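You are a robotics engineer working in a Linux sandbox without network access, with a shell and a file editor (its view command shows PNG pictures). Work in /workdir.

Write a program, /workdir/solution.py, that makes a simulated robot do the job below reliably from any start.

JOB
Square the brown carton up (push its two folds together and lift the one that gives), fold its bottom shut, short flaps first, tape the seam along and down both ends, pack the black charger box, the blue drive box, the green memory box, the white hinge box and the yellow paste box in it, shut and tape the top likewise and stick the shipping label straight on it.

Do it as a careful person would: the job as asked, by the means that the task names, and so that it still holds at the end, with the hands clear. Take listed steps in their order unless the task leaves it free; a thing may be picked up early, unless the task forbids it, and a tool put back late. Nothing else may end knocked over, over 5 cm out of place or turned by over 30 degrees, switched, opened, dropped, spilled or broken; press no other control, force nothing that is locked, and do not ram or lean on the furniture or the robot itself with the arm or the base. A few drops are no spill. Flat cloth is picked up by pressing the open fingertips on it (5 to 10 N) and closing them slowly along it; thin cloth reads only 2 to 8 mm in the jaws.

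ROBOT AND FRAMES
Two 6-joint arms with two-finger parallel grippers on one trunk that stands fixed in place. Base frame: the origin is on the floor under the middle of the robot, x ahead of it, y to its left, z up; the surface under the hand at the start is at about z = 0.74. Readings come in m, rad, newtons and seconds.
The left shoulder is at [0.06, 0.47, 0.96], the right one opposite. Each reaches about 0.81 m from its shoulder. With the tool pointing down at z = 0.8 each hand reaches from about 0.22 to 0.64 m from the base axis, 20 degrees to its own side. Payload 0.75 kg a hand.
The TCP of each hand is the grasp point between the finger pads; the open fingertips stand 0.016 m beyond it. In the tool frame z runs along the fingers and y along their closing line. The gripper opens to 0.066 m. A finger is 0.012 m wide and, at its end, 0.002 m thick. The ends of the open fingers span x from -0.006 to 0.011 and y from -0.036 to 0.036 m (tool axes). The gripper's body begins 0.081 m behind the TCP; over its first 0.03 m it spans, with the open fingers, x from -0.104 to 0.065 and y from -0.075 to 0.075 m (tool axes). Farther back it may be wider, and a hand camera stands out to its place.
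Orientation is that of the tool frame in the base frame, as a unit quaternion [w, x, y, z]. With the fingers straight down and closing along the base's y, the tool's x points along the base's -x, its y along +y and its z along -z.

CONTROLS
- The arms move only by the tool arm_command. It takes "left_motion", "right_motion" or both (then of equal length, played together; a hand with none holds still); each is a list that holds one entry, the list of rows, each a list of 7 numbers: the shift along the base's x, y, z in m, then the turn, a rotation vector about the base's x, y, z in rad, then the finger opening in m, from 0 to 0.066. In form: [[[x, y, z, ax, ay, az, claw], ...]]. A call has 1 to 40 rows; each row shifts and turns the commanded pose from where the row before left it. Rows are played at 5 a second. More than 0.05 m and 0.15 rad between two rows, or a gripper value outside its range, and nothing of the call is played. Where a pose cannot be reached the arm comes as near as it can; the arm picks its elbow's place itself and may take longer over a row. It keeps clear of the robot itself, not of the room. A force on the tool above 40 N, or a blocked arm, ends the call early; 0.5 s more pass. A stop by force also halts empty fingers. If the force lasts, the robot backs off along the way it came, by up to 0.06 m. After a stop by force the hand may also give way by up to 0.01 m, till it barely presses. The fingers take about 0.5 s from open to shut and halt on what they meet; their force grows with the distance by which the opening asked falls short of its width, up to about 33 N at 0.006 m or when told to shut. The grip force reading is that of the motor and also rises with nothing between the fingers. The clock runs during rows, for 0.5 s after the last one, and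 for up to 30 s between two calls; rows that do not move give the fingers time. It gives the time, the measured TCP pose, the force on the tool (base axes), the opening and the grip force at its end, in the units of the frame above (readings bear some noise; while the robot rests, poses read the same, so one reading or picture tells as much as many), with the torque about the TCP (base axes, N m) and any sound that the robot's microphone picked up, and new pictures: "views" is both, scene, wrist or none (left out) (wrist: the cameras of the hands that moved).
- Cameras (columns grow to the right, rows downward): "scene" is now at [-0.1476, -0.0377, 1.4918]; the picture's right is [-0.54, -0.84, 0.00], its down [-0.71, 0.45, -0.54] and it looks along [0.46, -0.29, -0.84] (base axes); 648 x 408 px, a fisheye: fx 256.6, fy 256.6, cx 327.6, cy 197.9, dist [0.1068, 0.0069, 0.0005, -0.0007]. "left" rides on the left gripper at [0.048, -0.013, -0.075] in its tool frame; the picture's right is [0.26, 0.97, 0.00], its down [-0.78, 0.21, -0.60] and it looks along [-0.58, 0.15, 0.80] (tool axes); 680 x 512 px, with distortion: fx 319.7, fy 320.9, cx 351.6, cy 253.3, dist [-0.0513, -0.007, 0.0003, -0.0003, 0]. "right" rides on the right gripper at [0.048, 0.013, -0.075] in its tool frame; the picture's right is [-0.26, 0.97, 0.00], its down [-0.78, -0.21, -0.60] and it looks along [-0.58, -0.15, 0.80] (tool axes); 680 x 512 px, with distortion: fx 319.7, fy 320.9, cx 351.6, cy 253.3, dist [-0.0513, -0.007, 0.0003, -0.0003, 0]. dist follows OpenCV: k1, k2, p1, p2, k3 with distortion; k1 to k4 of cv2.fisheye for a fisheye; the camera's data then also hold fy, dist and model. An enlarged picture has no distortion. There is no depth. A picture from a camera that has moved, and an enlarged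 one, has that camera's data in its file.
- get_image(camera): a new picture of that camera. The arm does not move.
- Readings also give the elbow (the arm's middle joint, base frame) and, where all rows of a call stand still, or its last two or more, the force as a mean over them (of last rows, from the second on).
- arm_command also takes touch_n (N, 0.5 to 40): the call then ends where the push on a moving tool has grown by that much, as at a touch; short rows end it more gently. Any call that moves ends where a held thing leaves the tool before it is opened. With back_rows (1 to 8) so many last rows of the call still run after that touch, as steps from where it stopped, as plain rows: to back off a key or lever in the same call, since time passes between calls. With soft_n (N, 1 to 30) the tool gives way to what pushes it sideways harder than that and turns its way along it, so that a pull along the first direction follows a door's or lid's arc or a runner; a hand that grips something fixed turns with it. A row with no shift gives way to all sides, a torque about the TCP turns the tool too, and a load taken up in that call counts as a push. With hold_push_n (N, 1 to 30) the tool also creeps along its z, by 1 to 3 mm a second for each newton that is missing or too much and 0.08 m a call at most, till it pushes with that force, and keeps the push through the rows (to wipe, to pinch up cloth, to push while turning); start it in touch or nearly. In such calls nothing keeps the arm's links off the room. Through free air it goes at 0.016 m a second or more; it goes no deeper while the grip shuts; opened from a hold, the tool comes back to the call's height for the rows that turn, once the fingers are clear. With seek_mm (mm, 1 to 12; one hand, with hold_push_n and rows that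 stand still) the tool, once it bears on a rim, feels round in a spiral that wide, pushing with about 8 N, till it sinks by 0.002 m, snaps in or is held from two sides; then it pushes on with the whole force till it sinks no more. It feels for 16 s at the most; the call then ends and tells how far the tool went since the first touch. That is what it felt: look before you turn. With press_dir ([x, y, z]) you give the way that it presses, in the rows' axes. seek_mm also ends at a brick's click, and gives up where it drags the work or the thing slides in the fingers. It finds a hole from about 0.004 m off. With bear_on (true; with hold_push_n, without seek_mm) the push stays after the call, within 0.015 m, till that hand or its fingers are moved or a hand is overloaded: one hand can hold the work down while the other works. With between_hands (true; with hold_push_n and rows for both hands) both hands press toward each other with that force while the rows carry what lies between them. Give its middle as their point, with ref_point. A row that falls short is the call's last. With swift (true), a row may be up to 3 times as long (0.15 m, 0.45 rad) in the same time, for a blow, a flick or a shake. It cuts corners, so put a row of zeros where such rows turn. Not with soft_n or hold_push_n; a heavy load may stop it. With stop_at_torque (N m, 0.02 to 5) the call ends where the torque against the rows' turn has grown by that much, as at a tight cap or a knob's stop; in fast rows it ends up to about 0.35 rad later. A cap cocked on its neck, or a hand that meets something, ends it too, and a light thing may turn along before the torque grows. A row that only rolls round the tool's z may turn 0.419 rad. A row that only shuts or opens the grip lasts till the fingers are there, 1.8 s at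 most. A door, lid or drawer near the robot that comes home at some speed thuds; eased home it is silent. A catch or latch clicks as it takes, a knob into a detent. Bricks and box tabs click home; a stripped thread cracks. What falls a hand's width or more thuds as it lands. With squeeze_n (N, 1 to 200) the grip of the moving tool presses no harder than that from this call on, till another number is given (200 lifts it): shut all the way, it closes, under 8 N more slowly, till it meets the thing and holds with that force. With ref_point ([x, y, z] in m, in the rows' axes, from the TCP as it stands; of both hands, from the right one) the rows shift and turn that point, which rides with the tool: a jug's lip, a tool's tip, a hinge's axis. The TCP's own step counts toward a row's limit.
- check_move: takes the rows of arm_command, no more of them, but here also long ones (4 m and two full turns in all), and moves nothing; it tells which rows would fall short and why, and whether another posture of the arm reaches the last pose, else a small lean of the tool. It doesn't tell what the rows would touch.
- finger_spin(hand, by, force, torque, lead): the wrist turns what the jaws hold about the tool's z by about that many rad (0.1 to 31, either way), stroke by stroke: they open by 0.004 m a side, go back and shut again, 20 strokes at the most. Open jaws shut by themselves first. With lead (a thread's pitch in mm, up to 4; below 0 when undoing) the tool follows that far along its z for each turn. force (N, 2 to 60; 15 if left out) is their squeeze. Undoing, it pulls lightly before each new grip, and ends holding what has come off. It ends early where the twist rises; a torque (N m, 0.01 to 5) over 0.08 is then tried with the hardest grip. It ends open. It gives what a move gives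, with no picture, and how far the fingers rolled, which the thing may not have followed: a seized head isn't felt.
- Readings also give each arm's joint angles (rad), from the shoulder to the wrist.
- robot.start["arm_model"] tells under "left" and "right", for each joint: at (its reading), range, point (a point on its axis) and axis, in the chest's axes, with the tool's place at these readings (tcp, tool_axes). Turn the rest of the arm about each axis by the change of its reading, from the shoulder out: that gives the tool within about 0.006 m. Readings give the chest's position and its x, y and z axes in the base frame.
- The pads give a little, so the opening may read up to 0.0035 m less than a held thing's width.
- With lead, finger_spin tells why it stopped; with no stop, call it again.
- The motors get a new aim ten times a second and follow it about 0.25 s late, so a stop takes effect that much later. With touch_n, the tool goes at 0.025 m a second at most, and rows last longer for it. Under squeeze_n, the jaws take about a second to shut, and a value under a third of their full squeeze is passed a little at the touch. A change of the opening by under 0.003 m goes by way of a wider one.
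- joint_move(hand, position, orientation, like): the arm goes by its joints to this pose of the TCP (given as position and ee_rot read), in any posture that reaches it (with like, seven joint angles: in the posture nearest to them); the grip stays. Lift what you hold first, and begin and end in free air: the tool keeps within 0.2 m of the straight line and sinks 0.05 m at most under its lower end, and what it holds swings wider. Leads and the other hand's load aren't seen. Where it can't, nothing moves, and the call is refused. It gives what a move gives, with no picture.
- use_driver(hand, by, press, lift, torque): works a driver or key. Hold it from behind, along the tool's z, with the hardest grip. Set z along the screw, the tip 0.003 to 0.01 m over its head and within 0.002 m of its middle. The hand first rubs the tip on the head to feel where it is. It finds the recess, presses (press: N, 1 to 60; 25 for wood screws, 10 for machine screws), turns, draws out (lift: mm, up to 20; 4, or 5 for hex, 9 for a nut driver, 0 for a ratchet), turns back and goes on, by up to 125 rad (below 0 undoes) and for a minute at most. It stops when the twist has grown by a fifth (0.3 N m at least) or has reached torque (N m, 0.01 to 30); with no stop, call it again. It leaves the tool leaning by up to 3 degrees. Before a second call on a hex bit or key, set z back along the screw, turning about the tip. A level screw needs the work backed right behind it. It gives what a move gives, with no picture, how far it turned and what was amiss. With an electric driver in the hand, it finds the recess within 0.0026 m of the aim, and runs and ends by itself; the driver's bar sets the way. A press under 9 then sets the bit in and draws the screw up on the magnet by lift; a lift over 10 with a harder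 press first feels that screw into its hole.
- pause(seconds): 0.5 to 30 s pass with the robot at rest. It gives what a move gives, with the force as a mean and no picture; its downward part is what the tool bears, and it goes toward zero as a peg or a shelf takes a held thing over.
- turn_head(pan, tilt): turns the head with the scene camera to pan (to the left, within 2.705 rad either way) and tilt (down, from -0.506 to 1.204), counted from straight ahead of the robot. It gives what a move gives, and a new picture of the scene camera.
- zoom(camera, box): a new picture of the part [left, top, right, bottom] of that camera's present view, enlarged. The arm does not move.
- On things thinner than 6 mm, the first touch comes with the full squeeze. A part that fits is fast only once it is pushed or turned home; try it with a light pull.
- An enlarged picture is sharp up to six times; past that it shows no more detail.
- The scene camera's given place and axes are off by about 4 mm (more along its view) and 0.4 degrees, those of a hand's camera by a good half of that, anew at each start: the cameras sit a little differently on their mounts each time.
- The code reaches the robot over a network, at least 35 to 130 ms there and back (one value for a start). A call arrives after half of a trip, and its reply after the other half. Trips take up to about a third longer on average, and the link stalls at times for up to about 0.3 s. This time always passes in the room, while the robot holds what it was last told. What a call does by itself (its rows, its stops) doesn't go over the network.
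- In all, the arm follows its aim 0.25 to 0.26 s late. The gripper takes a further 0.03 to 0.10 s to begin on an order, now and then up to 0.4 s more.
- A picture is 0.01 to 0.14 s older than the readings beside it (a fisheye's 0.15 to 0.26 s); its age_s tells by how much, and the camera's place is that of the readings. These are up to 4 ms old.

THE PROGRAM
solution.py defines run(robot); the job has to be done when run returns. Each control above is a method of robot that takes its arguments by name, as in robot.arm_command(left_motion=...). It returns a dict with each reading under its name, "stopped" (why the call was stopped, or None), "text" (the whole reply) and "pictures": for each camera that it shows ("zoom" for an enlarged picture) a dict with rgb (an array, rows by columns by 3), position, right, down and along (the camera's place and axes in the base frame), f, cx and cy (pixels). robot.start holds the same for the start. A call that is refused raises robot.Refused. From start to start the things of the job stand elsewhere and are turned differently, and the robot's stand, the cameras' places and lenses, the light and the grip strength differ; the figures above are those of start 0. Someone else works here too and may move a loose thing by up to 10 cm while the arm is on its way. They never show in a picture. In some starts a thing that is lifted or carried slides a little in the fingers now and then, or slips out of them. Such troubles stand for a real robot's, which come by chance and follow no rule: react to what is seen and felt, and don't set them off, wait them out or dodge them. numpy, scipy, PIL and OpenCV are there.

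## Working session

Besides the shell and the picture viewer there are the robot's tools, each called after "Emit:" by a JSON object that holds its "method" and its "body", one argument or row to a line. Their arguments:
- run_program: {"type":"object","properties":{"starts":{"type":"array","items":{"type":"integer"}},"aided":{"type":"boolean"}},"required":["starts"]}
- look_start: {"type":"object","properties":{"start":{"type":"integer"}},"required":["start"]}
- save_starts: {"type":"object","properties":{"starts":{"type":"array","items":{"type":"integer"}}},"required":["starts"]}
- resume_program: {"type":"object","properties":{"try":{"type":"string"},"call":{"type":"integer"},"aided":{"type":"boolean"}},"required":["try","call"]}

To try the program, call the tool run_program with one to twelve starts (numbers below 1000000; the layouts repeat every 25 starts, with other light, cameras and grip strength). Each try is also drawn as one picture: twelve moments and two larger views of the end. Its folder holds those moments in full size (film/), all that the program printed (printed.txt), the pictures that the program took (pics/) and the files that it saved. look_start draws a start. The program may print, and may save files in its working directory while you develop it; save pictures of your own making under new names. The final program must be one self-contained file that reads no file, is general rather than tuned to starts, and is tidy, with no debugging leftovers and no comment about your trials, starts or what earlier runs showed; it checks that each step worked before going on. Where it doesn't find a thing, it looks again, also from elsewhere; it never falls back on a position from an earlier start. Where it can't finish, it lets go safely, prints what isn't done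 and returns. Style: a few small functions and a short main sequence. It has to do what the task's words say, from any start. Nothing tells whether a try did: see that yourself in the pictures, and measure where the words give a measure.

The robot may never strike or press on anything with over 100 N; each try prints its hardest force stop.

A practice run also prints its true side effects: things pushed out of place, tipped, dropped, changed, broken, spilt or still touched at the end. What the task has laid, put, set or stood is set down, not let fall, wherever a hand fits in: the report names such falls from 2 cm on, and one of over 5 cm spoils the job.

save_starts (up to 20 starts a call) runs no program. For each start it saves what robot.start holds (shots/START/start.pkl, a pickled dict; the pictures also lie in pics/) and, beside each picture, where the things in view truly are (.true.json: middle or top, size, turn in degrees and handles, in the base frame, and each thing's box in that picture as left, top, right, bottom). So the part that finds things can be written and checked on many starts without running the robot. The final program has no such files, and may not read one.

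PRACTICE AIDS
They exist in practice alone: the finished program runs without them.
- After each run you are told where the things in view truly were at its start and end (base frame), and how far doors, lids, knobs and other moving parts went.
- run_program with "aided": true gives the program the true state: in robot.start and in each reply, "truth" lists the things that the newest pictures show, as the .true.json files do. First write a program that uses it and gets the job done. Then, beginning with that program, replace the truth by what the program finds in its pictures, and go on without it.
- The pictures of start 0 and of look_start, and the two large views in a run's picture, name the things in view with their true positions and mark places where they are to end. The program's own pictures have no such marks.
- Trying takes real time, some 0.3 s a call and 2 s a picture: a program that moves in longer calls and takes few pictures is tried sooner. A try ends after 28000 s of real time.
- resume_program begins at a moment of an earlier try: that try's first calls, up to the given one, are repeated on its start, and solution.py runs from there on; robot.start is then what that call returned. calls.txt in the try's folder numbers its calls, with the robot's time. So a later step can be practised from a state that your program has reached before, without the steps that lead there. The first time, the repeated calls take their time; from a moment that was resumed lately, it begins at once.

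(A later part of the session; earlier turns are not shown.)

Emit:
{"method": "run_program", "body": {
  "starts": [90,79,82,83,75,103,110,112,117,118,119,120],
  "aided": true
}}

```text
start 90: the program ran to its end; ended at 1185 s after 648 calls; force stops 0; side effects: none; picture: runs/077_start90/film.png
truly, at the start (base frame, m): brown carton middle [0.387, -0.251, 0.742], turned -87.0 degrees; black charger box middle [0.286, 0.059, 0.758], turned -95.0 degrees; brown carton inside top [0.343, -0.254, 0.833], turned -87.0 degrees; blue drive box middle [0.447, 0.07, 0.751], turned -55.0 degrees; green memory box middle [0.628, -0.209, 0.749], turned 120.0 degrees; white hinge box middle [0.614, -0.097, 0.754], turned -98.0 degrees; yellow paste box middle [0.619, -0.337, 0.751], turned 123.0 degrees; shipping label middle [0.57, 0.057, 0.815], turned -85.0 degrees; lithium cell middle [0.346, 0.193, 0.755], turned 90.0 degrees; lithium cell middle [0.384, 0.193, 0.755], turned -90.0 degrees; lithium cell middle [0.422, 0.193, 0.755], turned -90.0 degrees; lithium cell middle [0.46, 0.193, 0.755], turned -90.0 degrees; brown carton back wall middle [0.397, -0.431, 0.752], turned to 178.0 degrees (shut 90.0, open 0.0); brown carton back top flap middle [0.493, -0.425, 0.752], turned to 0.0 degrees (shut 90.0, open 0.0); cell cradle middle [0.42, 0.235, 0.744], turned -90.0 degrees; brown carton left wall middle [0.385, -0.221, 0.749], turned to 2.0 degrees (shut 90.0, open 0.0)
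truly, at the end (base frame, m): brown carton middle [0.487, -0.168, 0.792], turned -58.0 degrees; shipping label middle [0.376, -0.229, 0.845], turned -148.0 degrees; brown carton right top flap middle [0.449, -0.282, 0.839], turned to 90.0 degrees (shut 90.0, open 0.0); grey pack shell middle [0.318, 0.49, 0.746], turned -90.0 degrees; brown carton back top flap middle [0.371, -0.242, 0.843], turned to 89.8 degrees (shut 90.0, open 0.0); red tape gun middle [0.439, -0.626, 0.769], turned 13.0 degrees; brown carton right wall middle [0.473, -0.321, 0.792], turned to 89.3 degrees (shut 90.0, open 0.0); brown carton back wall middle [0.332, -0.266, 0.792], turned to 90.7 degrees (shut 90.0, open 0.0); lithium cell middle [0.346, 0.277, 0.755], turned -90.0 degrees; lithium cell middle [0.384, 0.277, 0.755], turned -90.0 degrees; brown carton front top flap middle [0.448, -0.192, 0.843], turned to 90.2 degrees (shut 90.0, open 0.0); lithium cell middle [0.422, 0.277, 0.755], turned 90.0 degrees; lithium cell middle [0.46, 0.277, 0.755], turned 90.0 degrees; brown carton left top flap middle [0.37, -0.152, 0.839], turned to 90.0 degrees (shut 90.0, open 0.0); lithium cell middle [0.498, 0.277, 0.755], turned -90.0 degrees
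truly, parts that move: brown carton back wall turns from 90 (shut) to 0 (open) degrees: 178 at the start, 45 to 178 on the way, 90.7 at the end; brown carton back top flap turns from 90 (shut) to 0 (open) degrees: 0 at the start, -0.5 to 90.3 on the way, 89.8 at the end; brown carton left wall turns from 90 (shut) to 0 (open) degrees: 2 at the start, 2 to 135 on the way, 89.3 at the end; brown carton back bottom flap turns from 90 (shut) to 0 (open) degrees: 0 at the start, 0 to 90.4 on the way, 90 at the end; brown carton front top flap turns from 90 (shut) to 0 (open) degrees: 0 at the start, -1.7 to 90.3 on the way, 90.2 at the end; brown carton left bottom flap turns from 90 (shut) to 0 (open) degrees: 0 at the start, 0 to 148.2 on the way, 89.7 at the end; brown carton front bottom flap turns from 90 (shut) to 0 (open) degrees: 0 at the start, 0 to 90.4 on the way, 90 at the end; brown carton left top flap turns from 90 (shut) to 0 (open) degrees: 0 at the start, 0 to 142.5 on the way, 90 at the end
END

start 79: the program ran to its end; ended at 1301 s after 657 calls; force stops 0; side effects: none; picture: runs/077_start79/film.png
truly, at the start (base frame, m): black charger box middle [0.329, 0.086, 0.758], turned -89.0 degrees; brown carton inside top [0.39, -0.251, 0.833], turned -94.0 degrees; blue drive box middle [0.348, -0.047, 0.751], turned 125.0 degrees; green memory box middle [0.568, -0.056, 0.749], turned -172.0 degrees; white hinge box middle [0.694, -0.165, 0.754], turned 72.0 degrees; yellow paste box middle [0.707, -0.368, 0.751], turned 107.0 degrees; shipping label middle [0.582, 0.071, 0.815], turned -98.0 degrees; grey pack shell middle [0.368, 0.49, 0.746], turned -90.0 degrees; brown carton left bottom flap middle [0.344, -0.218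, 0.749], turned to 0.0 degrees (shut 90.0, open 0.0); brown carton front bottom flap middle [0.338, -0.248, 0.742], turned to 0.0 degrees (shut 90.0, open 0.0); brown carton left wall middle [0.436, -0.224, 0.749], turned to 2.0 degrees (shut 90.0, open 0.0); brown carton back bottom flap middle [0.327, -0.427, 0.752], turned to 0.0 degrees (shut 90.0, open 0.0); brown carton back wall middle [0.423, -0.433, 0.752], turned to 178.0 degrees (shut 90.0, open 0.0); brown carton left top flap middle [0.529, -0.229, 0.749], turned to 0.0 degrees (shut 90.0, open 0.0); lithium cell middle [0.395, 0.277, 0.755], turned -90.0 degrees; lithium cell middle [0.433, 0.277, 0.755], turned -90.0 degrees
truly, at the end (base frame, m): brown carton middle [0.49, -0.167, 0.792], turned -60.0 degrees; shipping label middle [0.379, -0.229, 0.845], turned -150.0 degrees; brown carton right top flap middle [0.45, -0.281, 0.839], turned to 90.0 degrees (shut 90.0, open 0.0); grey pack shell middle [0.368, 0.49, 0.746], turned -90.0 degrees; brown carton back top flap middle [0.372, -0.239, 0.843], turned to 90.1 degrees (shut 90.0, open 0.0); brown carton right wall middle [0.473, -0.32, 0.792], turned to 89.3 degrees (shut 90.0, open 0.0); brown carton back wall middle [0.333, -0.262, 0.792], turned to 90.7 degrees (shut 90.0, open 0.0); brown carton front top flap middle [0.451, -0.191, 0.843], turned to 90.2 degrees (shut 90.0, open 0.0); lithium cell middle [0.395, 0.277, 0.755], turned -90.0 degrees; lithium cell middle [0.433, 0.277, 0.755], turned -90.0 degrees; red tape gun middle [0.551, -0.647, 0.769], turned 10.0 degrees; lithium cell middle [0.471, 0.277, 0.755], turned 90.0 degrees; brown carton left top flap middle [0.374, -0.149, 0.839], turned to 90.0 degrees (shut 90.0,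 open 0.0)
truly, parts that move: brown carton left bottom flap turns from 90 (shut) to 0 (open) degrees: 0 at the start, 0 to 148.6 on the way, 89.7 at the end; brown carton front bottom flap turns from 90 (shut) to 0 (open) degrees: 0 at the start, -1.5 to 90.3 on the way, 90 at the end; brown carton left wall turns from 90 (shut) to 0 (open) degrees: 2 at the start, 2 to 135 on the way, 89.3 at the end; brown carton back bottom flap turns from 90 (shut) to 0 (open) degrees: 0 at the start, -1.4 to 90.4 on the way, 90 at the end; brown carton back wall turns from 90 (shut) to 0 (open) degrees: 178 at the start, 45 to 178 on the way, 90.7 at the end; brown carton left top flap turns from 90 (shut) to 0 (open) degrees: 0 at the start, 0 to 142.5 on the way, 90 at the end; brown carton front top flap turns from 90 (shut) to 0 (open) degrees: 0 at the start, -0.5 to 90.3 on the way, 90.2 at the end; brown carton back top flap turns from 90 (shut) to 0 (open) degrees: 0 at the start, -0.3 to 90.3 on the way, 90.1 at the end
END

start 82: the program ran to its end; ended at 1130 s after 596 calls; force stops 0; side effects: none; picture: runs/077_start82/film.png
truly, at the start (base frame, m): brown carton middle [0.449, -0.021, 0.742], turned -99.0 degrees; black charger box middle [0.354, 0.182, 0.758], turned 69.0 degrees; brown carton inside top [0.405, -0.015, 0.833], turned -99.0 degrees; blue drive box middle [0.47, 0.235, 0.751], turned -80.0 degrees; green memory box middle [0.662, 0.121, 0.749], turned 34.0 degrees; white hinge box middle [0.667, -0.113, 0.754], turned -136.0 degrees; yellow paste box middle [0.657, -0.286, 0.751], turned 121.0 degrees; shipping label middle [0.558, 0.25, 0.815], turned -90.0 degrees; brown carton back bottom flap middle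 [0.327, -0.185, 0.752], turned to 0.0 degrees (shut 90.0, open 0.0); brown carton back wall middle [0.423, -0.199, 0.752], turned to 178.0 degrees (shut 90.0, open 0.0); brown carton front bottom flap middle [0.354, -0.007, 0.742], turned to 0.0 degrees (shut 90.0, open 0.0); label feeder middle [0.581, 0.25, 0.777], turned -90.0 degrees; brown carton left bottom flap middle [0.362, 0.022, 0.749], turned to 0.0 degrees (shut 90.0, open 0.0); lithium cell middle [0.396, 0.393, 0.755], turned 90.0 degrees; lithium cell middle [0.434, 0.393, 0.755], turned -90.0 degrees; brown carton left wall middle [0.454, 0.008, 0.749], turned to 2.0 degrees (shut 90.0, open 0.0)
truly, at the end (base frame, m): brown carton middle [0.485, -0.171, 0.792], turned -60.0 degrees; shipping label middle [0.373, -0.229, 0.845], turned -150.0 degrees; brown carton right top flap middle [0.443, -0.284, 0.839], turned to 90.0 degrees (shut 90.0, open 0.0); lithium cell middle [0.396, 0.477, 0.755], turned -90.0 degrees; lithium cell middle [0.434, 0.477, 0.755], turned -90.0 degrees; brown carton back top flap middle [0.366, -0.242, 0.843], turned to 89.9 degrees (shut 90.0, open 0.0); lithium cell middle [0.396, 0.393, 0.755], turned 90.0 degrees; lithium cell middle [0.472, 0.477, 0.755], turned 90.0 degrees; brown carton right wall middle [0.466, -0.324, 0.792], turned to 89.3 degrees (shut 90.0, open 0.0); lithium cell middle [0.434, 0.393, 0.755], turned -90.0 degrees; lithium cell middle [0.472, 0.393, 0.755], turned -90.0 degrees; lithium cell middle [0.51, 0.477, 0.755], turned 90.0 degrees; red tape gun middle [0.517, -0.473, 0.769], turned 20.0 degrees; cell cradle middle [0.47, 0.435, 0.744], turned -90.0 degrees; brown carton back wall middle [0.326, -0.264, 0.792], turned to 90.7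 degrees (shut 90.0, open 0.0); lithium cell middle [0.51, 0.393, 0.755], turned -90.0 degrees
truly, parts that move: brown carton back bottom flap turns from 90 (shut) to 0 (open) degrees: 0 at the start, 0 to 90.3 on the way, 90 at the end; brown carton back wall turns from 90 (shut) to 0 (open) degrees: 178 at the start, 45 to 178 on the way, 90.7 at the end; brown carton front bottom flap turns from 90 (shut) to 0 (open) degrees: 0 at the start, 0 to 90.3 on the way, 90 at the end; brown carton left bottom flap turns from 90 (shut) to 0 (open) degrees: 0 at the start, 0 to 149.2 on the way, 89.7 at the end; brown carton left wall turns from 90 (shut) to 0 (open) degrees: 2 at the start, 2 to 91.4 on the way, 89.3 at the end; brown carton back top flap turns from 90 (shut) to 0 (open) degrees: 0 at the start, 0 to 90.3 on the way, 89.9 at the end; brown carton right wall turns from 90 (shut) to 0 (open) degrees: 2 at the start, 2 to 135 on the way, 89.3 at the end; brown carton right bottom flap turns from 90 (shut) to 0 (open) degrees: -0 at the start, -0 to 152 on the way, 89.7 at the end
END

start 83: the program ran to its end; ended at 1588 s after 713 calls; force stops 0; side effects: none; picture: runs/077_start83/film.png
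truly, at the start (base frame, m): brown carton middle [0.346, -0.259, 0.742], turned -79.0 degrees; black charger box middle [0.232, 0.025, 0.758], turned -116.0 degrees; brown carton inside top [0.302, -0.267, 0.833], turned -79.0 degrees; blue drive box middle [0.333, 0.052, 0.751], turned 82.0 degrees; green memory box middle [0.582, -0.011, 0.749], turned 49.0 degrees; white hinge box middle [0.555, -0.21, 0.754], turned 70.0 degrees; yellow paste box middle [0.582, -0.419, 0.751], turned -159.0 degrees; shipping label middle [0.432, -0.015, 0.815], turned -84.0 degrees; label feeder middle [0.454, -0.013, 0.777], turned -84.0 degrees; brown carton back wall middle [0.379, -0.435, 0.752], turned to 178.0 degrees (shut 90.0, open 0.0); brown carton back top flap middle [0.474, -0.418, 0.752], turned to 0.0 degrees (shut 90.0, open 0.0); brown carton back bottom flap middle [0.284, -0.453, 0.752], turned to 0.0 degrees (shut 90.0, open 0.0); lithium cell middle [0.334, 0.193, 0.755], turned -90.0 degrees; lithium cell middle [0.372, 0.193, 0.755], turned -90.0 degrees; lithium cell middle [0.296, 0.193, 0.755], turned 90.0 degrees; lithium cell middle [0.41, 0.193, 0.755], turned -90.0 degrees
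truly, at the end (base frame, m): brown carton middle [0.483, -0.197, 0.792], turned -57.0 degrees; shipping label middle [0.388, 0.107, 0.755], turned -56.0 degrees; brown carton left wall middle [0.34, -0.145, 0.792], turned to 89.3 degrees (shut 90.0, open 0.0); label feeder middle [0.455, -0.013, 0.777], turned -84.0 degrees; brown carton left top flap middle [0.365, -0.183, 0.839], turned to 90.0 degrees (shut 90.0, open 0.0); brown carton front top flap middle [0.445, -0.222, 0.843], turned to 90.2 degrees (shut 90.0, open 0.0); lithium cell middle [0.334, 0.193, 0.755], turned -90.0 degrees; lithium cell middle [0.296, 0.193, 0.755], turned 90.0 degrees; lithium cell middle [0.372, 0.193, 0.755], turned -90.0 degrees; brown carton back top flap middle [0.368, -0.273, 0.843], turned to 90.1 degrees (shut 90.0, open 0.0); lithium cell middle [0.41, 0.193, 0.755], turned -90.0 degrees; brown carton back wall middle [0.33, -0.298, 0.792], turned to 90.7 degrees (shut 90.0, open 0.0); cell cradle middle [0.37, 0.235, 0.744], turned -90.0 degrees; brown carton right top flap middle [0.447, -0.312, 0.839], turned to 90.0 degrees (shut 90.0, open 0.0); lithium cell middle [0.372, 0.277, 0.755], turned 90.0 degrees; lithium cell middle [0.41, 0.277, 0.755], turned 90.0 degrees
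truly, parts that move: brown carton back wall turns from 90 (shut) to 0 (open) degrees: 178 at the start, 45 to 178 on the way, 90.7 at the end; brown carton back top flap turns from 90 (shut) to 0 (open) degrees: 0 at the start, -0.2 to 90.3 on the way, 90.1 at the end; brown carton back bottom flap turns from 90 (shut) to 0 (open) degrees: 0 at the start, 0 to 90.3 on the way, 90 at the end; brown carton left wall turns from 90 (shut) to 0 (open) degrees: 2 at the start, 2 to 135 on the way, 89.3 at the end; brown carton front top flap turns from 90 (shut) to 0 (open) degrees: 0 at the start, -0.5 to 90.3 on the way, 90.2 at the end; brown carton left top flap turns from 90 (shut) to 0 (open) degrees: 0 at the start, 0 to 142.5 on the way, 90 at the end; brown carton front bottom flap turns from 90 (shut) to 0 (open) degrees: 0 at the start, 0 to 90.3 on the way, 90 at the end; brown carton left bottom flap turns from 90 (shut) to 0 (open) degrees: 0 at the start, 0 to 150 on the way, 89.7 at the end
ERR step 18 call 713 the label feeder is not to be seen ['stick_label', 'peel_label', 'approach', 'locate']

start 75: the program ran to its end; ended at 592 s after 204 calls; force stops 0; side effects: none; picture: runs/077_start75/film.png
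truly, at the start (base frame, m): brown carton middle [0.421, -0.201, 0.742], turned -77.0 degrees; black charger box middle [0.345, 0.061, 0.758], turned -62.0 degrees; brown carton inside top [0.377, -0.211, 0.833], turned -77.0 degrees; blue drive box middle [0.441, 0.104, 0.751], turned -88.0 degrees; green memory box middle [0.604, -0.156, 0.749], turned -75.0 degrees; white hinge box middle [0.648, -0.276, 0.754], turned -93.0 degrees; yellow paste box middle [0.691, -0.394, 0.751], turned 58.0 degrees; shipping label middle [0.535, 0.064, 0.815], turned -105.0 degrees; brown carton back bottom flap middle [0.366, -0.398, 0.752], turned to 0.0 degrees (shut 90.0, open 0.0); label feeder middle [0.557, 0.058, 0.777], turned -105.0 degrees; brown carton back wall middle [0.46, -0.377, 0.752], turned to 178.0 degrees (shut 90.0, open 0.0); lithium cell middle [0.396, 0.243, 0.755], turned 90.0 degrees; brown carton left wall middle [0.414, -0.172, 0.749], turned to 2.0 degrees (shut 90.0, open 0.0); lithium cell middle [0.434, 0.243, 0.755], turned -90.0 degrees; brown carton left bottom flap middle [0.324, -0.192, 0.749], turned to 0.0 degrees (shut 90.0, open 0.0); lithium cell middle [0.472, 0.243, 0.755], turned -90.0 degrees
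truly, at the end (base frame, m): brown carton middle [0.448, -0.291, 0.881], turned -27.0 degrees; black charger box middle [0.345, 0.061, 0.758], turned -62.0 degrees; brown carton inside top [0.49, -0.21, 0.926], turned -27.0 degrees; blue drive box middle [0.441, 0.104, 0.751], turned -88.0 degrees; green memory box middle [0.617, -0.122, 0.749], turned -58.0 degrees; yellow paste box middle [0.691, -0.394, 0.751], turned 58.0 degrees; shipping label middle [0.535, 0.064, 0.815], turned -105.0 degrees; brown carton front bottom flap middle [0.469, -0.25, 0.932], turned to 90.2 degrees (shut 90.0, open 0.0); grey pack shell middle [0.368, 0.54, 0.746], turned -90.0 degrees; brown carton left bottom flap middle [0.424, -0.177, 0.928], turned to 90.6 degrees (shut 90.0, open 0.0); brown carton right bottom flap middle [0.561, -0.245, 0.926], turned to 92.5 degrees (shut 90.0, open 0.0); lithium cell middle [0.396, 0.327, 0.755], turned -90.0 degrees; brown carton front top flap middle [0.448, -0.291, 0.785], turned to 0.7 degrees (shut 90.0, open 0.0); red tape gun middle [0.513, -0.597, 0.769], turned 17.0 degrees; lithium cell middle [0.434, 0.327, 0.755], turned -90.0 degrees; brown carton back bottom flap middle [0.516, -0.171, 0.932], turned to 90.3 degrees (shut 90.0, open 0.0)
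truly, parts that move: brown carton back bottom flap turns from 90 (shut) to 0 (open) degrees: 0 at the start, 0 to 90.3 on the way, 90.3 at the end; brown carton back wall turns from 90 (shut) to 0 (open) degrees: 178 at the start, 45 to 178 on the way, 91.9 at the end; brown carton left wall turns from 90 (shut) to 0 (open) degrees: 2 at the start, 2 to 135 on the way, 88.1 at the end; brown carton left bottom flap turns from 90 (shut) to 0 (open) degrees: 0 at the start, 0 to 148.2 on the way, 90.6 at the end; brown carton front bottom flap turns from 90 (shut) to 0 (open) degrees: 0 at the start, 0 to 90.3 on the way, 90.2 at the end; brown carton left top flap turns from 90 (shut) to 0 (open) degrees: 0 at the start, 0 to 0 on the way, -0 at the end; brown carton front top flap turns from 90 (shut) to 0 (open) degrees: 0 at the start, -0.2 to 1 on the way, 0.7 at the end; brown carton back top flap turns from 90 (shut) to 0 (open) degrees: 0 at the start, -0.5 to 1.2 on the way, -0.1 at the end
ERR step 5 call 204 the arms have no room to work ['<lambda>', 'lay_down', 'move_carton', 'make_room']

start 103: the program ran to its end; ended at 1078 s after 531 calls; force stops 0; side effects: none; picture: runs/077_start103/film.png
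truly, at the start (base frame, m): black charger box middle [0.295, 0.09, 0.758], turned -87.0 degrees; brown carton inside top [0.365, -0.175, 0.833], turned -90.0 degrees; blue drive box middle [0.393, 0.057, 0.751], turned -57.0 degrees; green memory box middle [0.622, -0.089, 0.749], turned 118.0 degrees; white hinge box middle [0.608, -0.21, 0.754], turned -93.0 degrees; yellow paste box middle [0.625, -0.383, 0.751], turned 74.0 degrees; shipping label middle [0.508, 0.1, 0.815], turned -90.0 degrees; brown carton front bottom flap middle [0.314, -0.175, 0.742], turned to 0.0 degrees (shut 90.0, open 0.0); brown carton left bottom flap middle [0.318, -0.145, 0.749], turned to 0.0 degrees (shut 90.0, open 0.0); brown carton left wall middle [0.41, -0.145, 0.749], turned to 2.0 degrees (shut 90.0, open 0.0); brown carton back bottom flap middle [0.314, -0.355, 0.752], turned to 0.0 degrees (shut 90.0, open 0.0); brown carton back wall middle [0.41, -0.355, 0.752], turned to 178.0 degrees (shut 90.0, open 0.0); brown carton left top flap middle [0.502, -0.145, 0.749], turned to 0.0 degrees (shut 90.0, open 0.0); brown carton front top flap middle [0.506, -0.175, 0.742], turned to 0.0 degrees (shut 90.0, open 0.0); brown carton back top flap middle [0.506, -0.355, 0.752], turned to 0.0 degrees (shut 90.0, open 0.0); lithium cell middle [0.345, 0.243, 0.755], turned 90.0 degrees
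truly, at the end (base frame, m): brown carton middle [0.482, -0.171, 0.792], turned -58.0 degrees; green memory box middle [0.344, -0.148, 0.757], turned -141.0 degrees; shipping label middle [0.374, -0.233, 0.845], turned -148.0 degrees; brown carton right top flap middle [0.444, -0.285, 0.839], turned to 90.0 degrees (shut 90.0, open 0.0); brown carton back top flap middle [0.365, -0.245, 0.843], turned to 90.0 degrees (shut 90.0, open 0.0); grey pack shell middle [0.318, 0.54, 0.746], turned -90.0 degrees; red tape gun middle [0.409, -0.62, 0.769], turned 10.0 degrees; brown carton right wall middle [0.468, -0.324, 0.792], turned to 89.5 degrees (shut 90.0, open 0.0); brown carton back wall middle [0.327, -0.269, 0.792], turned to 90.5 degrees (shut 90.0, open 0.0); lithium cell middle [0.345, 0.327, 0.755], turned -90.0 degrees; lithium cell middle [0.383, 0.327, 0.755], turned -90.0 degrees; lithium cell middle [0.421, 0.327, 0.755], turned 90.0 degrees; lithium cell middle [0.459, 0.327, 0.755], turned 90.0 degrees; brown carton front top flap middle [0.443, -0.195, 0.843], turned to 90.2 degrees (shut 90.0, open 0.0); lithium cell middle [0.497, 0.327, 0.755], turned -90.0 degrees; cell cradle middle [0.42, 0.285, 0.744], turned -90.0 degrees
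truly, parts that move: brown carton front bottom flap turns from 90 (shut) to 0 (open) degrees: 0 at the start, -1.4 to 90.3 on the way, 90 at the end; brown carton left bottom flap turns from 90 (shut) to 0 (open) degrees: 0 at the start, 0 to 148.8 on the way, 89.7 at the end; brown carton left wall turns from 90 (shut) to 0 (open) degrees: 2 at the start, 2 to 135 on the way, 89.5 at the end; brown carton back bottom flap turns from 90 (shut) to 0 (open) degrees: 0 at the start, -1.5 to 90.3 on the way, 90 at the end; brown carton back wall turns from 90 (shut) to 0 (open) degrees: 178 at the start, 45 to 178 on the way, 90.5 at the end; brown carton left top flap turns from 90 (shut) to 0 (open) degrees: 0 at the start, 0 to 142.5 on the way, 90 at the end; brown carton front top flap turns from 90 (shut) to 0 (open) degrees: 0 at the start, -0.4 to 90.3 on the way, 90.2 at the end; brown carton back top flap turns from 90 (shut) to 0 (open) degrees: 0 at the start, -0.3 to 90.3 on the way, 90 at the end
END

start 110: the program ran to its end; ended at 1157 s after 568 calls; force stops 0; side effects: none; picture: runs/077_start110/film.png
truly, at the start (base frame, m): brown carton middle [0.406, -0.179, 0.742], turned -71.0 degrees; black charger box middle [0.338, 0.028, 0.758], turned 109.0 degrees; brown carton inside top [0.364, -0.193, 0.833], turned -71.0 degrees; blue drive box middle [0.443, 0.101, 0.751], turned -69.0 degrees; green memory box middle [0.644, -0.105, 0.749], turned 169.0 degrees; white hinge box middle [0.676, -0.231, 0.754], turned -145.0 degrees; yellow paste box middle [0.652, -0.353, 0.751], turned -69.0 degrees; shipping label middle [0.561, 0.036, 0.815], turned -85.0 degrees; brown carton back bottom flap middle [0.374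, -0.38, 0.752], turned to 0.0 degrees (shut 90.0, open 0.0); brown carton back wall middle [0.465, -0.349, 0.752], turned to 178.0 degrees (shut 90.0, open 0.0); brown carton front bottom flap middle [0.315, -0.21, 0.742], turned to 0.0 degrees (shut 90.0, open 0.0); brown carton left wall middle [0.396, -0.15, 0.749], turned to 2.0 degrees (shut 90.0, open 0.0); brown carton left bottom flap middle [0.309, -0.18, 0.749], turned to 0.0 degrees (shut 90.0, open 0.0); brown carton left top flap middle [0.484, -0.12, 0.749], turned to 0.0 degrees (shut 90.0, open 0.0); lithium cell middle [0.396, 0.243, 0.755], turned 90.0 degrees; label feeder middle [0.584, 0.038, 0.777], turned -85.0 degrees
truly, at the end (base frame, m): brown carton middle [0.492, -0.167, 0.792], turned -58.0 degrees; shipping label middle [0.379, -0.23, 0.845], turned -148.0 degrees; brown carton right top flap middle [0.454, -0.282, 0.839], turned to 90.0 degrees (shut 90.0, open 0.0); grey pack shell middle [0.368, 0.54, 0.746], turned -90.0 degrees; brown carton back top flap middle [0.376, -0.242, 0.843], turned to 90.1 degrees (shut 90.0, open 0.0); brown carton right wall middle [0.479, -0.32, 0.792], turned to 89.3 degrees (shut 90.0, open 0.0); brown carton back wall middle [0.337, -0.266, 0.792], turned to 90.7 degrees (shut 90.0, open 0.0); lithium cell middle [0.396, 0.327, 0.755], turned -90.0 degrees; lithium cell middle [0.434, 0.327, 0.755], turned -90.0 degrees; red tape gun middle [0.541, -0.552, 0.769], turned 12.0 degrees; lithium cell middle [0.472, 0.327, 0.755], turned 90.0 degrees; brown carton front top flap middle [0.453, -0.191, 0.843], turned to 90.2 degrees (shut 90.0, open 0.0); lithium cell middle [0.51, 0.327, 0.755], turned 90.0 degrees; lithium cell middle [0.396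, 0.243, 0.755], turned 90.0 degrees; cell cradle middle [0.47, 0.285, 0.744], turned -90.0 degrees; brown carton left top flap middle [0.375, -0.152, 0.839], turned to 90.0 degrees (shut 90.0, open 0.0)
truly, parts that move: brown carton back bottom flap turns from 90 (shut) to 0 (open) degrees: 0 at the start, 0 to 90.3 on the way, 90 at the end; brown carton back wall turns from 90 (shut) to 0 (open) degrees: 178 at the start, 45 to 178 on the way, 90.7 at the end; brown carton front bottom flap turns from 90 (shut) to 0 (open) degrees: 0 at the start, 0 to 90.3 on the way, 90 at the end; brown carton left wall turns from 90 (shut) to 0 (open) degrees: 2 at the start, 2 to 135 on the way, 89.3 at the end; brown carton left bottom flap turns from 90 (shut) to 0 (open) degrees: 0 at the start, 0 to 149.4 on the way, 89.7 at the end; brown carton left top flap turns from 90 (shut) to 0 (open) degrees: 0 at the start, 0 to 142.5 on the way, 90 at the end; brown carton front top flap turns from 90 (shut) to 0 (open) degrees: 0 at the start, -0.6 to 90.3 on the way, 90.2 at the end; brown carton back top flap turns from 90 (shut) to 0 (open) degrees: 0 at the start, 0 to 90.3 on the way, 90.1 at the end
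END

start 112: the program ran to its end; ended at 808 s after 334 calls; force stops 0; side effects: none; picture: runs/077_start112/film.png
truly, at the start (base frame, m): brown carton middle [0.415, -0.048, 0.742], turned -91.0 degrees; black charger box middle [0.332, 0.166, 0.758], turned -125.0 degrees; brown carton inside top [0.371, -0.047, 0.833], turned -91.0 degrees; blue drive box middle [0.374, 0.293, 0.751], turned 168.0 degrees; green memory box middle [0.626, -0.061, 0.749], turned -2.0 degrees; white hinge box middle [0.578, 0.128, 0.754], turned 140.0 degrees; yellow paste box middle [0.629, -0.214, 0.751], turned 76.0 degrees; shipping label middle [0.587, 0.262, 0.815], turned -87.0 degrees; brown carton back wall middle [0.411, -0.228, 0.752], turned to 178.0 degrees (shut 90.0, open 0.0); brown carton back bottom flap middle [0.315, -0.226, 0.752], turned to 0.0 degrees (shut 90.0, open 0.0); brown carton back top flap middle [0.507, -0.231, 0.752], turned to 0.0 degrees (shut 90.0, open 0.0); brown carton front bottom flap middle [0.319, -0.046, 0.742], turned to 0.0 degrees (shut 90.0, open 0.0); brown carton left wall middle [0.416, -0.018, 0.749], turned to 2.0 degrees (shut 90.0, open 0.0); brown carton left bottom flap middle [0.324, -0.016, 0.749], turned to 0.0 degrees (shut 90.0, open 0.0); brown carton front top flap middle [0.512, -0.051, 0.742], turned to 0.0 degrees (shut 90.0, open 0.0); brown carton left top flap middle [0.508, -0.021, 0.749], turned to 0.0 degrees (shut 90.0, open 0.0)
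truly, at the end (base frame, m): brown carton middle [0.431, -0.268, 0.792], turned -92.0 degrees; black charger box middle [0.458, 0.198, 0.758], turned -124.0 degrees; brown carton inside top [0.339, -0.264, 0.748], turned -92.0 degrees; blue drive box middle [0.36, -0.354, 0.758], turned -171.0 degrees; green memory box middle [0.702, -0.006, 0.749], turned 9.0 degrees; white hinge box middle [0.578, 0.128, 0.754], turned 140.0 degrees; yellow paste box middle [0.629, -0.214, 0.751], turned 76.0 degrees; shipping label middle [0.587, 0.262, 0.815], turned -87.0 degrees; brown carton right top flap middle [0.334, -0.389, 0.885], turned to 0.0 degrees (shut 90.0, open 0.0); brown carton front top flap middle [0.43, -0.268, 0.889], turned to 0.9 degrees (shut 90.0, open 0.0); brown carton back top flap middle [0.248, -0.267, 0.889], turned to 0.9 degrees (shut 90.0, open 0.0); brown carton right wall middle [0.334, -0.389, 0.792], turned to 87.9 degrees (shut 90.0, open 0.0); lithium cell middle [0.396, 0.477, 0.755], turned -90.0 degrees; lithium cell middle [0.434, 0.477, 0.755], turned -90.0 degrees; lithium cell middle [0.396, 0.393, 0.755], turned 90.0 degrees; lithium cell middle [0.472, 0.477, 0.755], turned 90.0 degrees
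truly, parts that move: brown carton back wall turns from 90 (shut) to 0 (open) degrees: 178 at the start, 45 to 178 on the way, 92.1 at the end; brown carton back bottom flap turns from 90 (shut) to 0 (open) degrees: 0 at the start, 0 to 90.4 on the way, 90.2 at the end; brown carton back top flap turns from 90 (shut) to 0 (open) degrees: 0 at the start, -0.6 to 0.9 on the way, 0.9 at the end; brown carton front bottom flap turns from 90 (shut) to 0 (open) degrees: 0 at the start, 0 to 90.4 on the way, 90.2 at the end; brown carton left wall turns from 90 (shut) to 0 (open) degrees: 2 at the start, 2 to 135 on the way, 87.9 at the end; brown carton left bottom flap turns from 90 (shut) to 0 (open) degrees: 0 at the start, 0 to 154 on the way, 89.9 at the end; brown carton front top flap turns from 90 (shut) to 0 (open) degrees: 0 at the start, -0.6 to 0.9 on the way, 0.9 at the end; brown carton left top flap turns from 90 (shut) to 0 (open) degrees: 0 at the start, 0 to 0 on the way, 0 at the end
ERR step 9 call 334 the green memory box cannot be got hold of ['persist', '<lambda>', 'pack_box', 'step_in_a_squeeze']

start 117: the program ran to its end; ended at 1172 s after 572 calls; force stops 0; side effects: none; picture: runs/077_start117/film.png
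truly, at the start (base frame, m): brown carton middle [0.383, -0.079, 0.742], turned -75.0 degrees; black charger box middle [0.287, 0.124, 0.758], turned -32.0 degrees; brown carton inside top [0.34, -0.091, 0.833], turned -75.0 degrees; blue drive box middle [0.391, 0.211, 0.751], turned -85.0 degrees; green memory box middle [0.572, 0.067, 0.749], turned -48.0 degrees; white hinge box middle [0.635, -0.076, 0.754], turned -140.0 degrees; yellow paste box middle [0.653, -0.296, 0.751], turned -74.0 degrees; shipping label middle [0.492, 0.204, 0.815], turned -83.0 degrees; label feeder middle [0.515, 0.207, 0.777], turned -83.0 degrees; brown carton left bottom flap middle [0.286, -0.075, 0.749], turned to 0.0 degrees (shut 90.0, open 0.0); brown carton front bottom flap middle [0.291, -0.105, 0.742], turned to 0.0 degrees (shut 90.0, open 0.0); brown carton left wall middle [0.376, -0.05, 0.749], turned to 2.0 degrees (shut 90.0, open 0.0); lithium cell middle [0.384, 0.343, 0.755], turned -90.0 degrees; brown carton back bottom flap middle [0.338, -0.278, 0.752], turned to 0.0 degrees (shut 90.0, open 0.0); lithium cell middle [0.422, 0.343, 0.755], turned -90.0 degrees; lithium cell middle [0.346, 0.343, 0.755], turned 90.0 degrees
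truly, at the end (base frame, m): brown carton middle [0.488, -0.167, 0.792], turned -59.0 degrees; shipping label middle [0.378, -0.229, 0.845], turned -148.0 degrees; red tape gun middle [0.429, -0.474, 0.769], turned 17.0 degrees; lithium cell middle [0.346, 0.427, 0.755], turned -90.0 degrees; brown carton right top flap middle [0.45, -0.281, 0.839], turned to 90.0 degrees (shut 90.0, open 0.0); lithium cell middle [0.384, 0.427, 0.755], turned -90.0 degrees; lithium cell middle [0.422, 0.427, 0.755], turned 90.0 degrees; brown carton back top flap middle [0.372, -0.241, 0.843], turned to 90.1 degrees (shut 90.0, open 0.0); lithium cell middle [0.46, 0.427, 0.755], turned 90.0 degrees; brown carton right wall middle [0.474, -0.32, 0.792], turned to 89.3 degrees (shut 90.0, open 0.0); lithium cell middle [0.346, 0.343, 0.755], turned 90.0 degrees; lithium cell middle [0.384, 0.343, 0.755], turned -90.0 degrees; cell cradle middle [0.42, 0.385, 0.744], turned -90.0 degrees; grey pack shell middle [0.318, 0.64, 0.746], turned -90.0 degrees; lithium cell middle [0.498, 0.427, 0.755], turned -90.0 degrees; lithium cell middle [0.422, 0.343, 0.755], turned -90.0 degrees
truly, parts that move: brown carton left bottom flap turns from 90 (shut) to 0 (open) degrees: 0 at the start, 0 to 149 on the way, 89.7 at the end; brown carton front bottom flap turns from 90 (shut) to 0 (open) degrees: 0 at the start, 0 to 90.3 on the way, 90 at the end; brown carton left wall turns from 90 (shut) to 0 (open) degrees: 2 at the start, 2 to 135 on the way, 89.3 at the end; brown carton back bottom flap turns from 90 (shut) to 0 (open) degrees: 0 at the start, 0 to 90.3 on the way, 90 at the end; brown carton back wall turns from 90 (shut) to 0 (open) degrees: 178 at the start, 45 to 178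 on the way, 90.7 at the end; brown carton left top flap turns from 90 (shut) to 0 (open) degrees: 0 at the start, 0 to 142.4 on the way, 90 at the end; brown carton front top flap turns from 90 (shut) to 0 (open) degrees: 0 at the start, -1.6 to 90.3 on the way, 90.2 at the end; brown carton back top flap turns from 90 (shut) to 0 (open) degrees: 0 at the start, 0 to 90.3 on the way, 90.1 at the end
END

start 118: the program ran to its end; ended at 1147 s after 601 calls; force stops 0; side effects: none; picture: runs/077_start118/film.png
truly, at the start (base frame, m): brown carton middle [0.41, -0.075, 0.742], turned -90.0 degrees; black charger box middle [0.317, 0.228, 0.758], turned 56.0 degrees; brown carton inside top [0.365, -0.075, 0.833], turned -90.0 degrees; blue drive box middle [0.609, 0.061, 0.751], turned 55.0 degrees; green memory box middle [0.463, 0.089, 0.749], turned -170.0 degrees; white hinge box middle [0.632, -0.127, 0.754], turned -78.0 degrees; yellow paste box middle [0.609, -0.278, 0.751], turned 135.0 degrees; shipping label middle [0.508, 0.2, 0.815], turned -90.0 degrees; label feeder middle [0.531, 0.2, 0.777], turned -90.0 degrees; brown carton left wall middle [0.41, -0.045, 0.749], turned to 2.0 degrees (shut 90.0, open 0.0); brown carton left bottom flap middle [0.318, -0.045, 0.749], turned to 0.0 degrees (shut 90.0, open 0.0); lithium cell middle [0.384, 0.343, 0.755], turned -90.0 degrees; lithium cell middle [0.422, 0.343, 0.755], turned -90.0 degrees; brown carton left top flap middle [0.502, -0.045, 0.749], turned to 0.0 degrees (shut 90.0, open 0.0); lithium cell middle [0.346, 0.343, 0.755], turned 90.0 degrees; lithium cell middle [0.46, 0.343, 0.755], turned -90.0 degrees
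truly, at the end (base frame, m): brown carton middle [0.494, -0.166, 0.792], turned -59.0 degrees; shipping label middle [0.382, -0.226, 0.845], turned -148.0 degrees; red tape gun middle [0.42, -0.51, 0.769], turned 10.0 degrees; lithium cell middle [0.346, 0.427, 0.755], turned -90.0 degrees; brown carton right top flap middle [0.455, -0.28, 0.839], turned to 90.0 degrees (shut 90.0, open 0.0); lithium cell middle [0.384, 0.427, 0.755], turned -90.0 degrees; lithium cell middle [0.422, 0.427, 0.755], turned 90.0 degrees; brown carton back top flap middle [0.377, -0.239, 0.843], turned to 89.9 degrees (shut 90.0, open 0.0); lithium cell middle [0.46, 0.427, 0.755], turned 90.0 degrees; brown carton right wall middle [0.479, -0.318, 0.792], turned to 89.3 degrees (shut 90.0, open 0.0); lithium cell middle [0.346, 0.343, 0.755], turned 90.0 degrees; lithium cell middle [0.384, 0.343, 0.755], turned -90.0 degrees; cell cradle middle [0.42, 0.385, 0.744], turned -90.0 degrees; grey pack shell middle [0.318, 0.64, 0.746], turned -90.0 degrees; lithium cell middle [0.498, 0.427, 0.755], turned -90.0 degrees; brown carton back wall middle [0.338, -0.263, 0.792], turned to 90.7 degrees (shut 90.0, open 0.0)
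truly, parts that move: brown carton left wall turns from 90 (shut) to 0 (open) degrees: 2 at the start, 2 to 89.9 on the way, 89.3 at the end; brown carton left bottom flap turns from 90 (shut) to 0 (open) degrees: 0 at the start, 0 to 149.3 on the way, 89.7 at the end; brown carton left top flap turns from 90 (shut) to 0 (open) degrees: 0 at the start, 0 to 142.5 on the way, 90 at the end; brown carton back bottom flap turns from 90 (shut) to 0 (open) degrees: 0 at the start, 0 to 90.4 on the way, 90 at the end; brown carton back wall turns from 90 (shut) to 0 (open) degrees: 178 at the start, 45 to 178 on the way, 90.7 at the end; brown carton front bottom flap turns from 90 (shut) to 0 (open) degrees: 0 at the start, 0 to 90.3 on the way, 90 at the end; brown carton back top flap turns from 90 (shut) to 0 (open) degrees: 0 at the start, 0 to 90.3 on the way, 89.9 at the end; brown carton front top flap turns from 90 (shut) to 0 (open) degrees: 0 at the start, -0.9 to 90.3 on the way, 90.2 at the end
END

start 119: the program ran to its end; ended at 1178 s after 577 calls; force stops 0; side effects: none; picture: runs/077_start119/film.png
truly, at the start (base frame, m): brown carton middle [0.46, -0.025, 0.742], turned -90.0 degrees; black charger box middle [0.313, 0.214, 0.758], turned -87.0 degrees; brown carton inside top [0.415, -0.025, 0.833], turned -90.0 degrees; blue drive box middle [0.425, 0.274, 0.751], turned 50.0 degrees; green memory box middle [0.642, 0.118, 0.749], turned -72.0 degrees; white hinge box middle [0.668, -0.095, 0.754], turned 164.0 degrees; yellow paste box middle [0.648, -0.287, 0.751], turned -82.0 degrees; shipping label middle [0.558, 0.25, 0.815], turned -90.0 degrees; brown carton front bottom flap middle [0.364, -0.025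, 0.742], turned to 0.0 degrees (shut 90.0, open 0.0); brown carton left bottom flap middle [0.368, 0.005, 0.749], turned to 0.0 degrees (shut 90.0, open 0.0); brown carton back bottom flap middle [0.364, -0.205, 0.752], turned to 0.0 degrees (shut 90.0, open 0.0); brown carton left wall middle [0.46, 0.005, 0.749], turned to 2.0 degrees (shut 90.0, open 0.0); brown carton back wall middle [0.46, -0.205, 0.752], turned to 178.0 degrees (shut 90.0, open 0.0); brown carton front top flap middle [0.556, -0.025, 0.742], turned to 0.0 degrees (shut 90.0, open 0.0); brown carton left top flap middle [0.552, 0.005, 0.749], turned to 0.0 degrees (shut 90.0, open 0.0); brown carton back top flap middle [0.556, -0.205, 0.752], turned to 0.0 degrees (shut 90.0, open 0.0)
truly, at the end (base frame, m): brown carton middle [0.48, -0.175, 0.792], turned -60.0 degrees; shipping label middle [0.366, -0.234, 0.845], turned -151.0 degrees; brown carton right top flap middle [0.438, -0.287, 0.839], turned to 90.0 degrees (shut 90.0, open 0.0); lithium cell middle [0.395, 0.477, 0.755], turned -90.0 degrees; lithium cell middle [0.433, 0.477, 0.755], turned -90.0 degrees; brown carton back top flap middle [0.361, -0.244, 0.843], turned to 90.0 degrees (shut 90.0, open 0.0); red tape gun middle [0.46, -0.467, 0.769], turned 22.0 degrees; lithium cell middle [0.395, 0.393, 0.755], turned 90.0 degrees; lithium cell middle [0.471, 0.477, 0.755], turned 90.0 degrees; brown carton right wall middle [0.461, -0.327, 0.792], turned to 89.3 degrees (shut 90.0, open 0.0); lithium cell middle [0.433, 0.393, 0.755], turned -90.0 degrees; lithium cell middle [0.471, 0.393, 0.755], turned -90.0 degrees; lithium cell middle [0.509, 0.477, 0.755], turned 90.0 degrees; cell cradle middle [0.47, 0.435, 0.744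], turned -90.0 degrees; brown carton back wall middle [0.321, -0.267, 0.792], turned to 90.7 degrees (shut 90.0, open 0.0); lithium cell middle [0.509, 0.393, 0.755], turned -90.0 degrees
truly, parts that move: brown carton front bottom flap turns from 90 (shut) to 0 (open) degrees: 0 at the start, -0.1 to 90.3 on the way, 90 at the end; brown carton left bottom flap turns from 90 (shut) to 0 (open) degrees: 0 at the start, 0 to 147.4 on the way, 89.7 at the end; brown carton back bottom flap turns from 90 (shut) to 0 (open) degrees: 0 at the start, 0 to 90.3 on the way, 90 at the end; brown carton left wall turns from 90 (shut) to 0 (open) degrees: 2 at the start, 2 to 90.5 on the way, 89.3 at the end; brown carton back wall turns from 90 (shut) to 0 (open) degrees: 178 at the start, 45 to 178 on the way, 90.7 at the end; brown carton front top flap turns from 90 (shut) to 0 (open) degrees: 0 at the start, -2.3 to 90.3 on the way, 90.2 at the end; brown carton left top flap turns from 90 (shut) to 0 (open) degrees: 0 at the start, 0 to 142.5 on the way, 90 at the end; brown carton back top flap turns from 90 (shut) to 0 (open) degrees: 0 at the start, 0 to 90.3 on the way, 90 at the end
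END

start 120: the program ran to its end; ended at 1222 s after 611 calls; force stops 0; side effects: none; picture: runs/077_start120/film.png
truly, at the start (base frame, m): black charger box middle [0.307, 0.173, 0.758], turned -86.0 degrees; brown carton inside top [0.365, -0.084, 0.833], turned -102.0 degrees; blue drive box middle [0.397, 0.118, 0.751], turned 86.0 degrees; green memory box middle [0.629, 0.062, 0.749], turned -84.0 degrees; white hinge box middle [0.634, -0.083, 0.754], turned 74.0 degrees; yellow paste box middle [0.644, -0.229, 0.751], turned -116.0 degrees; shipping label middle [0.519, 0.216, 0.815], turned -105.0 degrees; brown carton back bottom flap middle [0.278, -0.25, 0.752], turned to 0.0 degrees (shut 90.0, open 0.0); brown carton front bottom flap middle [0.314, -0.073, 0.742], turned to 0.0 degrees (shut 90.0, open 0.0); brown carton left bottom flap middle [0.324, -0.045, 0.749], turned to 0.0 degrees (shut 90.0, open 0.0); brown carton back wall middle [0.373, -0.269, 0.752], turned to 178.0 degrees (shut 90.0, open 0.0); brown carton left wall middle [0.415, -0.063, 0.749], turned to 2.0 degrees (shut 90.0, open 0.0); brown carton back top flap middle [0.467, -0.288, 0.752], turned to 0.0 degrees (shut 90.0, open 0.0); brown carton front top flap middle [0.503, -0.112, 0.742], turned to 0.0 degrees (shut 90.0, open 0.0); brown carton left top flap middle [0.505, -0.082, 0.749], turned to 0.0 degrees (shut 90.0, open 0.0); lithium cell middle [0.346, 0.343, 0.755], turned 90.0 degrees
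truly, at the end (base frame, m): brown carton middle [0.479, -0.176, 0.792], turned -60.0 degrees; shipping label middle [0.456, 0.262, 0.784], turned -110.0 degrees; brown carton right top flap middle [0.438, -0.289, 0.839], turned to 90.0 degrees (shut 90.0, open 0.0); brown carton back top flap middle [0.361, -0.247, 0.843], turned to 90.0 degrees (shut 90.0, open 0.0); lithium cell middle [0.346, 0.427, 0.755], turned -90.0 degrees; lithium cell middle [0.384, 0.427, 0.755], turned -90.0 degrees; lithium cell middle [0.422, 0.427, 0.755], turned 90.0 degrees; brown carton right wall middle [0.461, -0.329, 0.792], turned to 89.3 degrees (shut 90.0, open 0.0); lithium cell middle [0.46, 0.427, 0.755], turned 90.0 degrees; brown carton back wall middle [0.321, -0.27, 0.792], turned to 90.7 degrees (shut 90.0, open 0.0); lithium cell middle [0.346, 0.343, 0.755], turned 90.0 degrees; red tape gun middle [0.514, -0.478, 0.769], turned 20.0 degrees; lithium cell middle [0.384, 0.343, 0.755], turned -90.0 degrees; grey pack shell middle [0.318, 0.64, 0.746], turned -90.0 degrees; cell cradle middle [0.42, 0.385, 0.744], turned -90.0 degrees; lithium cell middle [0.498, 0.427, 0.755], turned -90.0 degrees
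truly, parts that move: brown carton back bottom flap turns from 90 (shut) to 0 (open) degrees: 0 at the start, 0 to 90.3 on the way, 90 at the end; brown carton front bottom flap turns from 90 (shut) to 0 (open) degrees: 0 at the start, 0 to 90.3 on the way, 90 at the end; brown carton left bottom flap turns from 90 (shut) to 0 (open) degrees: 0 at the start, 0 to 149.9 on the way, 89.8 at the end; brown carton back wall turns from 90 (shut) to 0 (open) degrees: 178 at the start, 45 to 178 on the way, 90.7 at the end; brown carton left wall turns from 90 (shut) to 0 (open) degrees: 2 at the start, 2 to 90.3 on the way, 89.3 at the end; brown carton back top flap turns from 90 (shut) to 0 (open) degrees: 0 at the start, -0.2 to 90.3 on the way, 90 at the end; brown carton front top flap turns from 90 (shut) to 0 (open) degrees: 0 at the start, -2.1 to 90.3 on the way, 90.3 at the end; brown carton left top flap turns from 90 (shut) to 0 (open) degrees: 0 at the start, 0 to 142.5 on the way, 90 at the end
ERR step 18 call 611 the label feeder is not to be seen ['<lambda>', 'stick_label', 'peel_label', 'locate']
```

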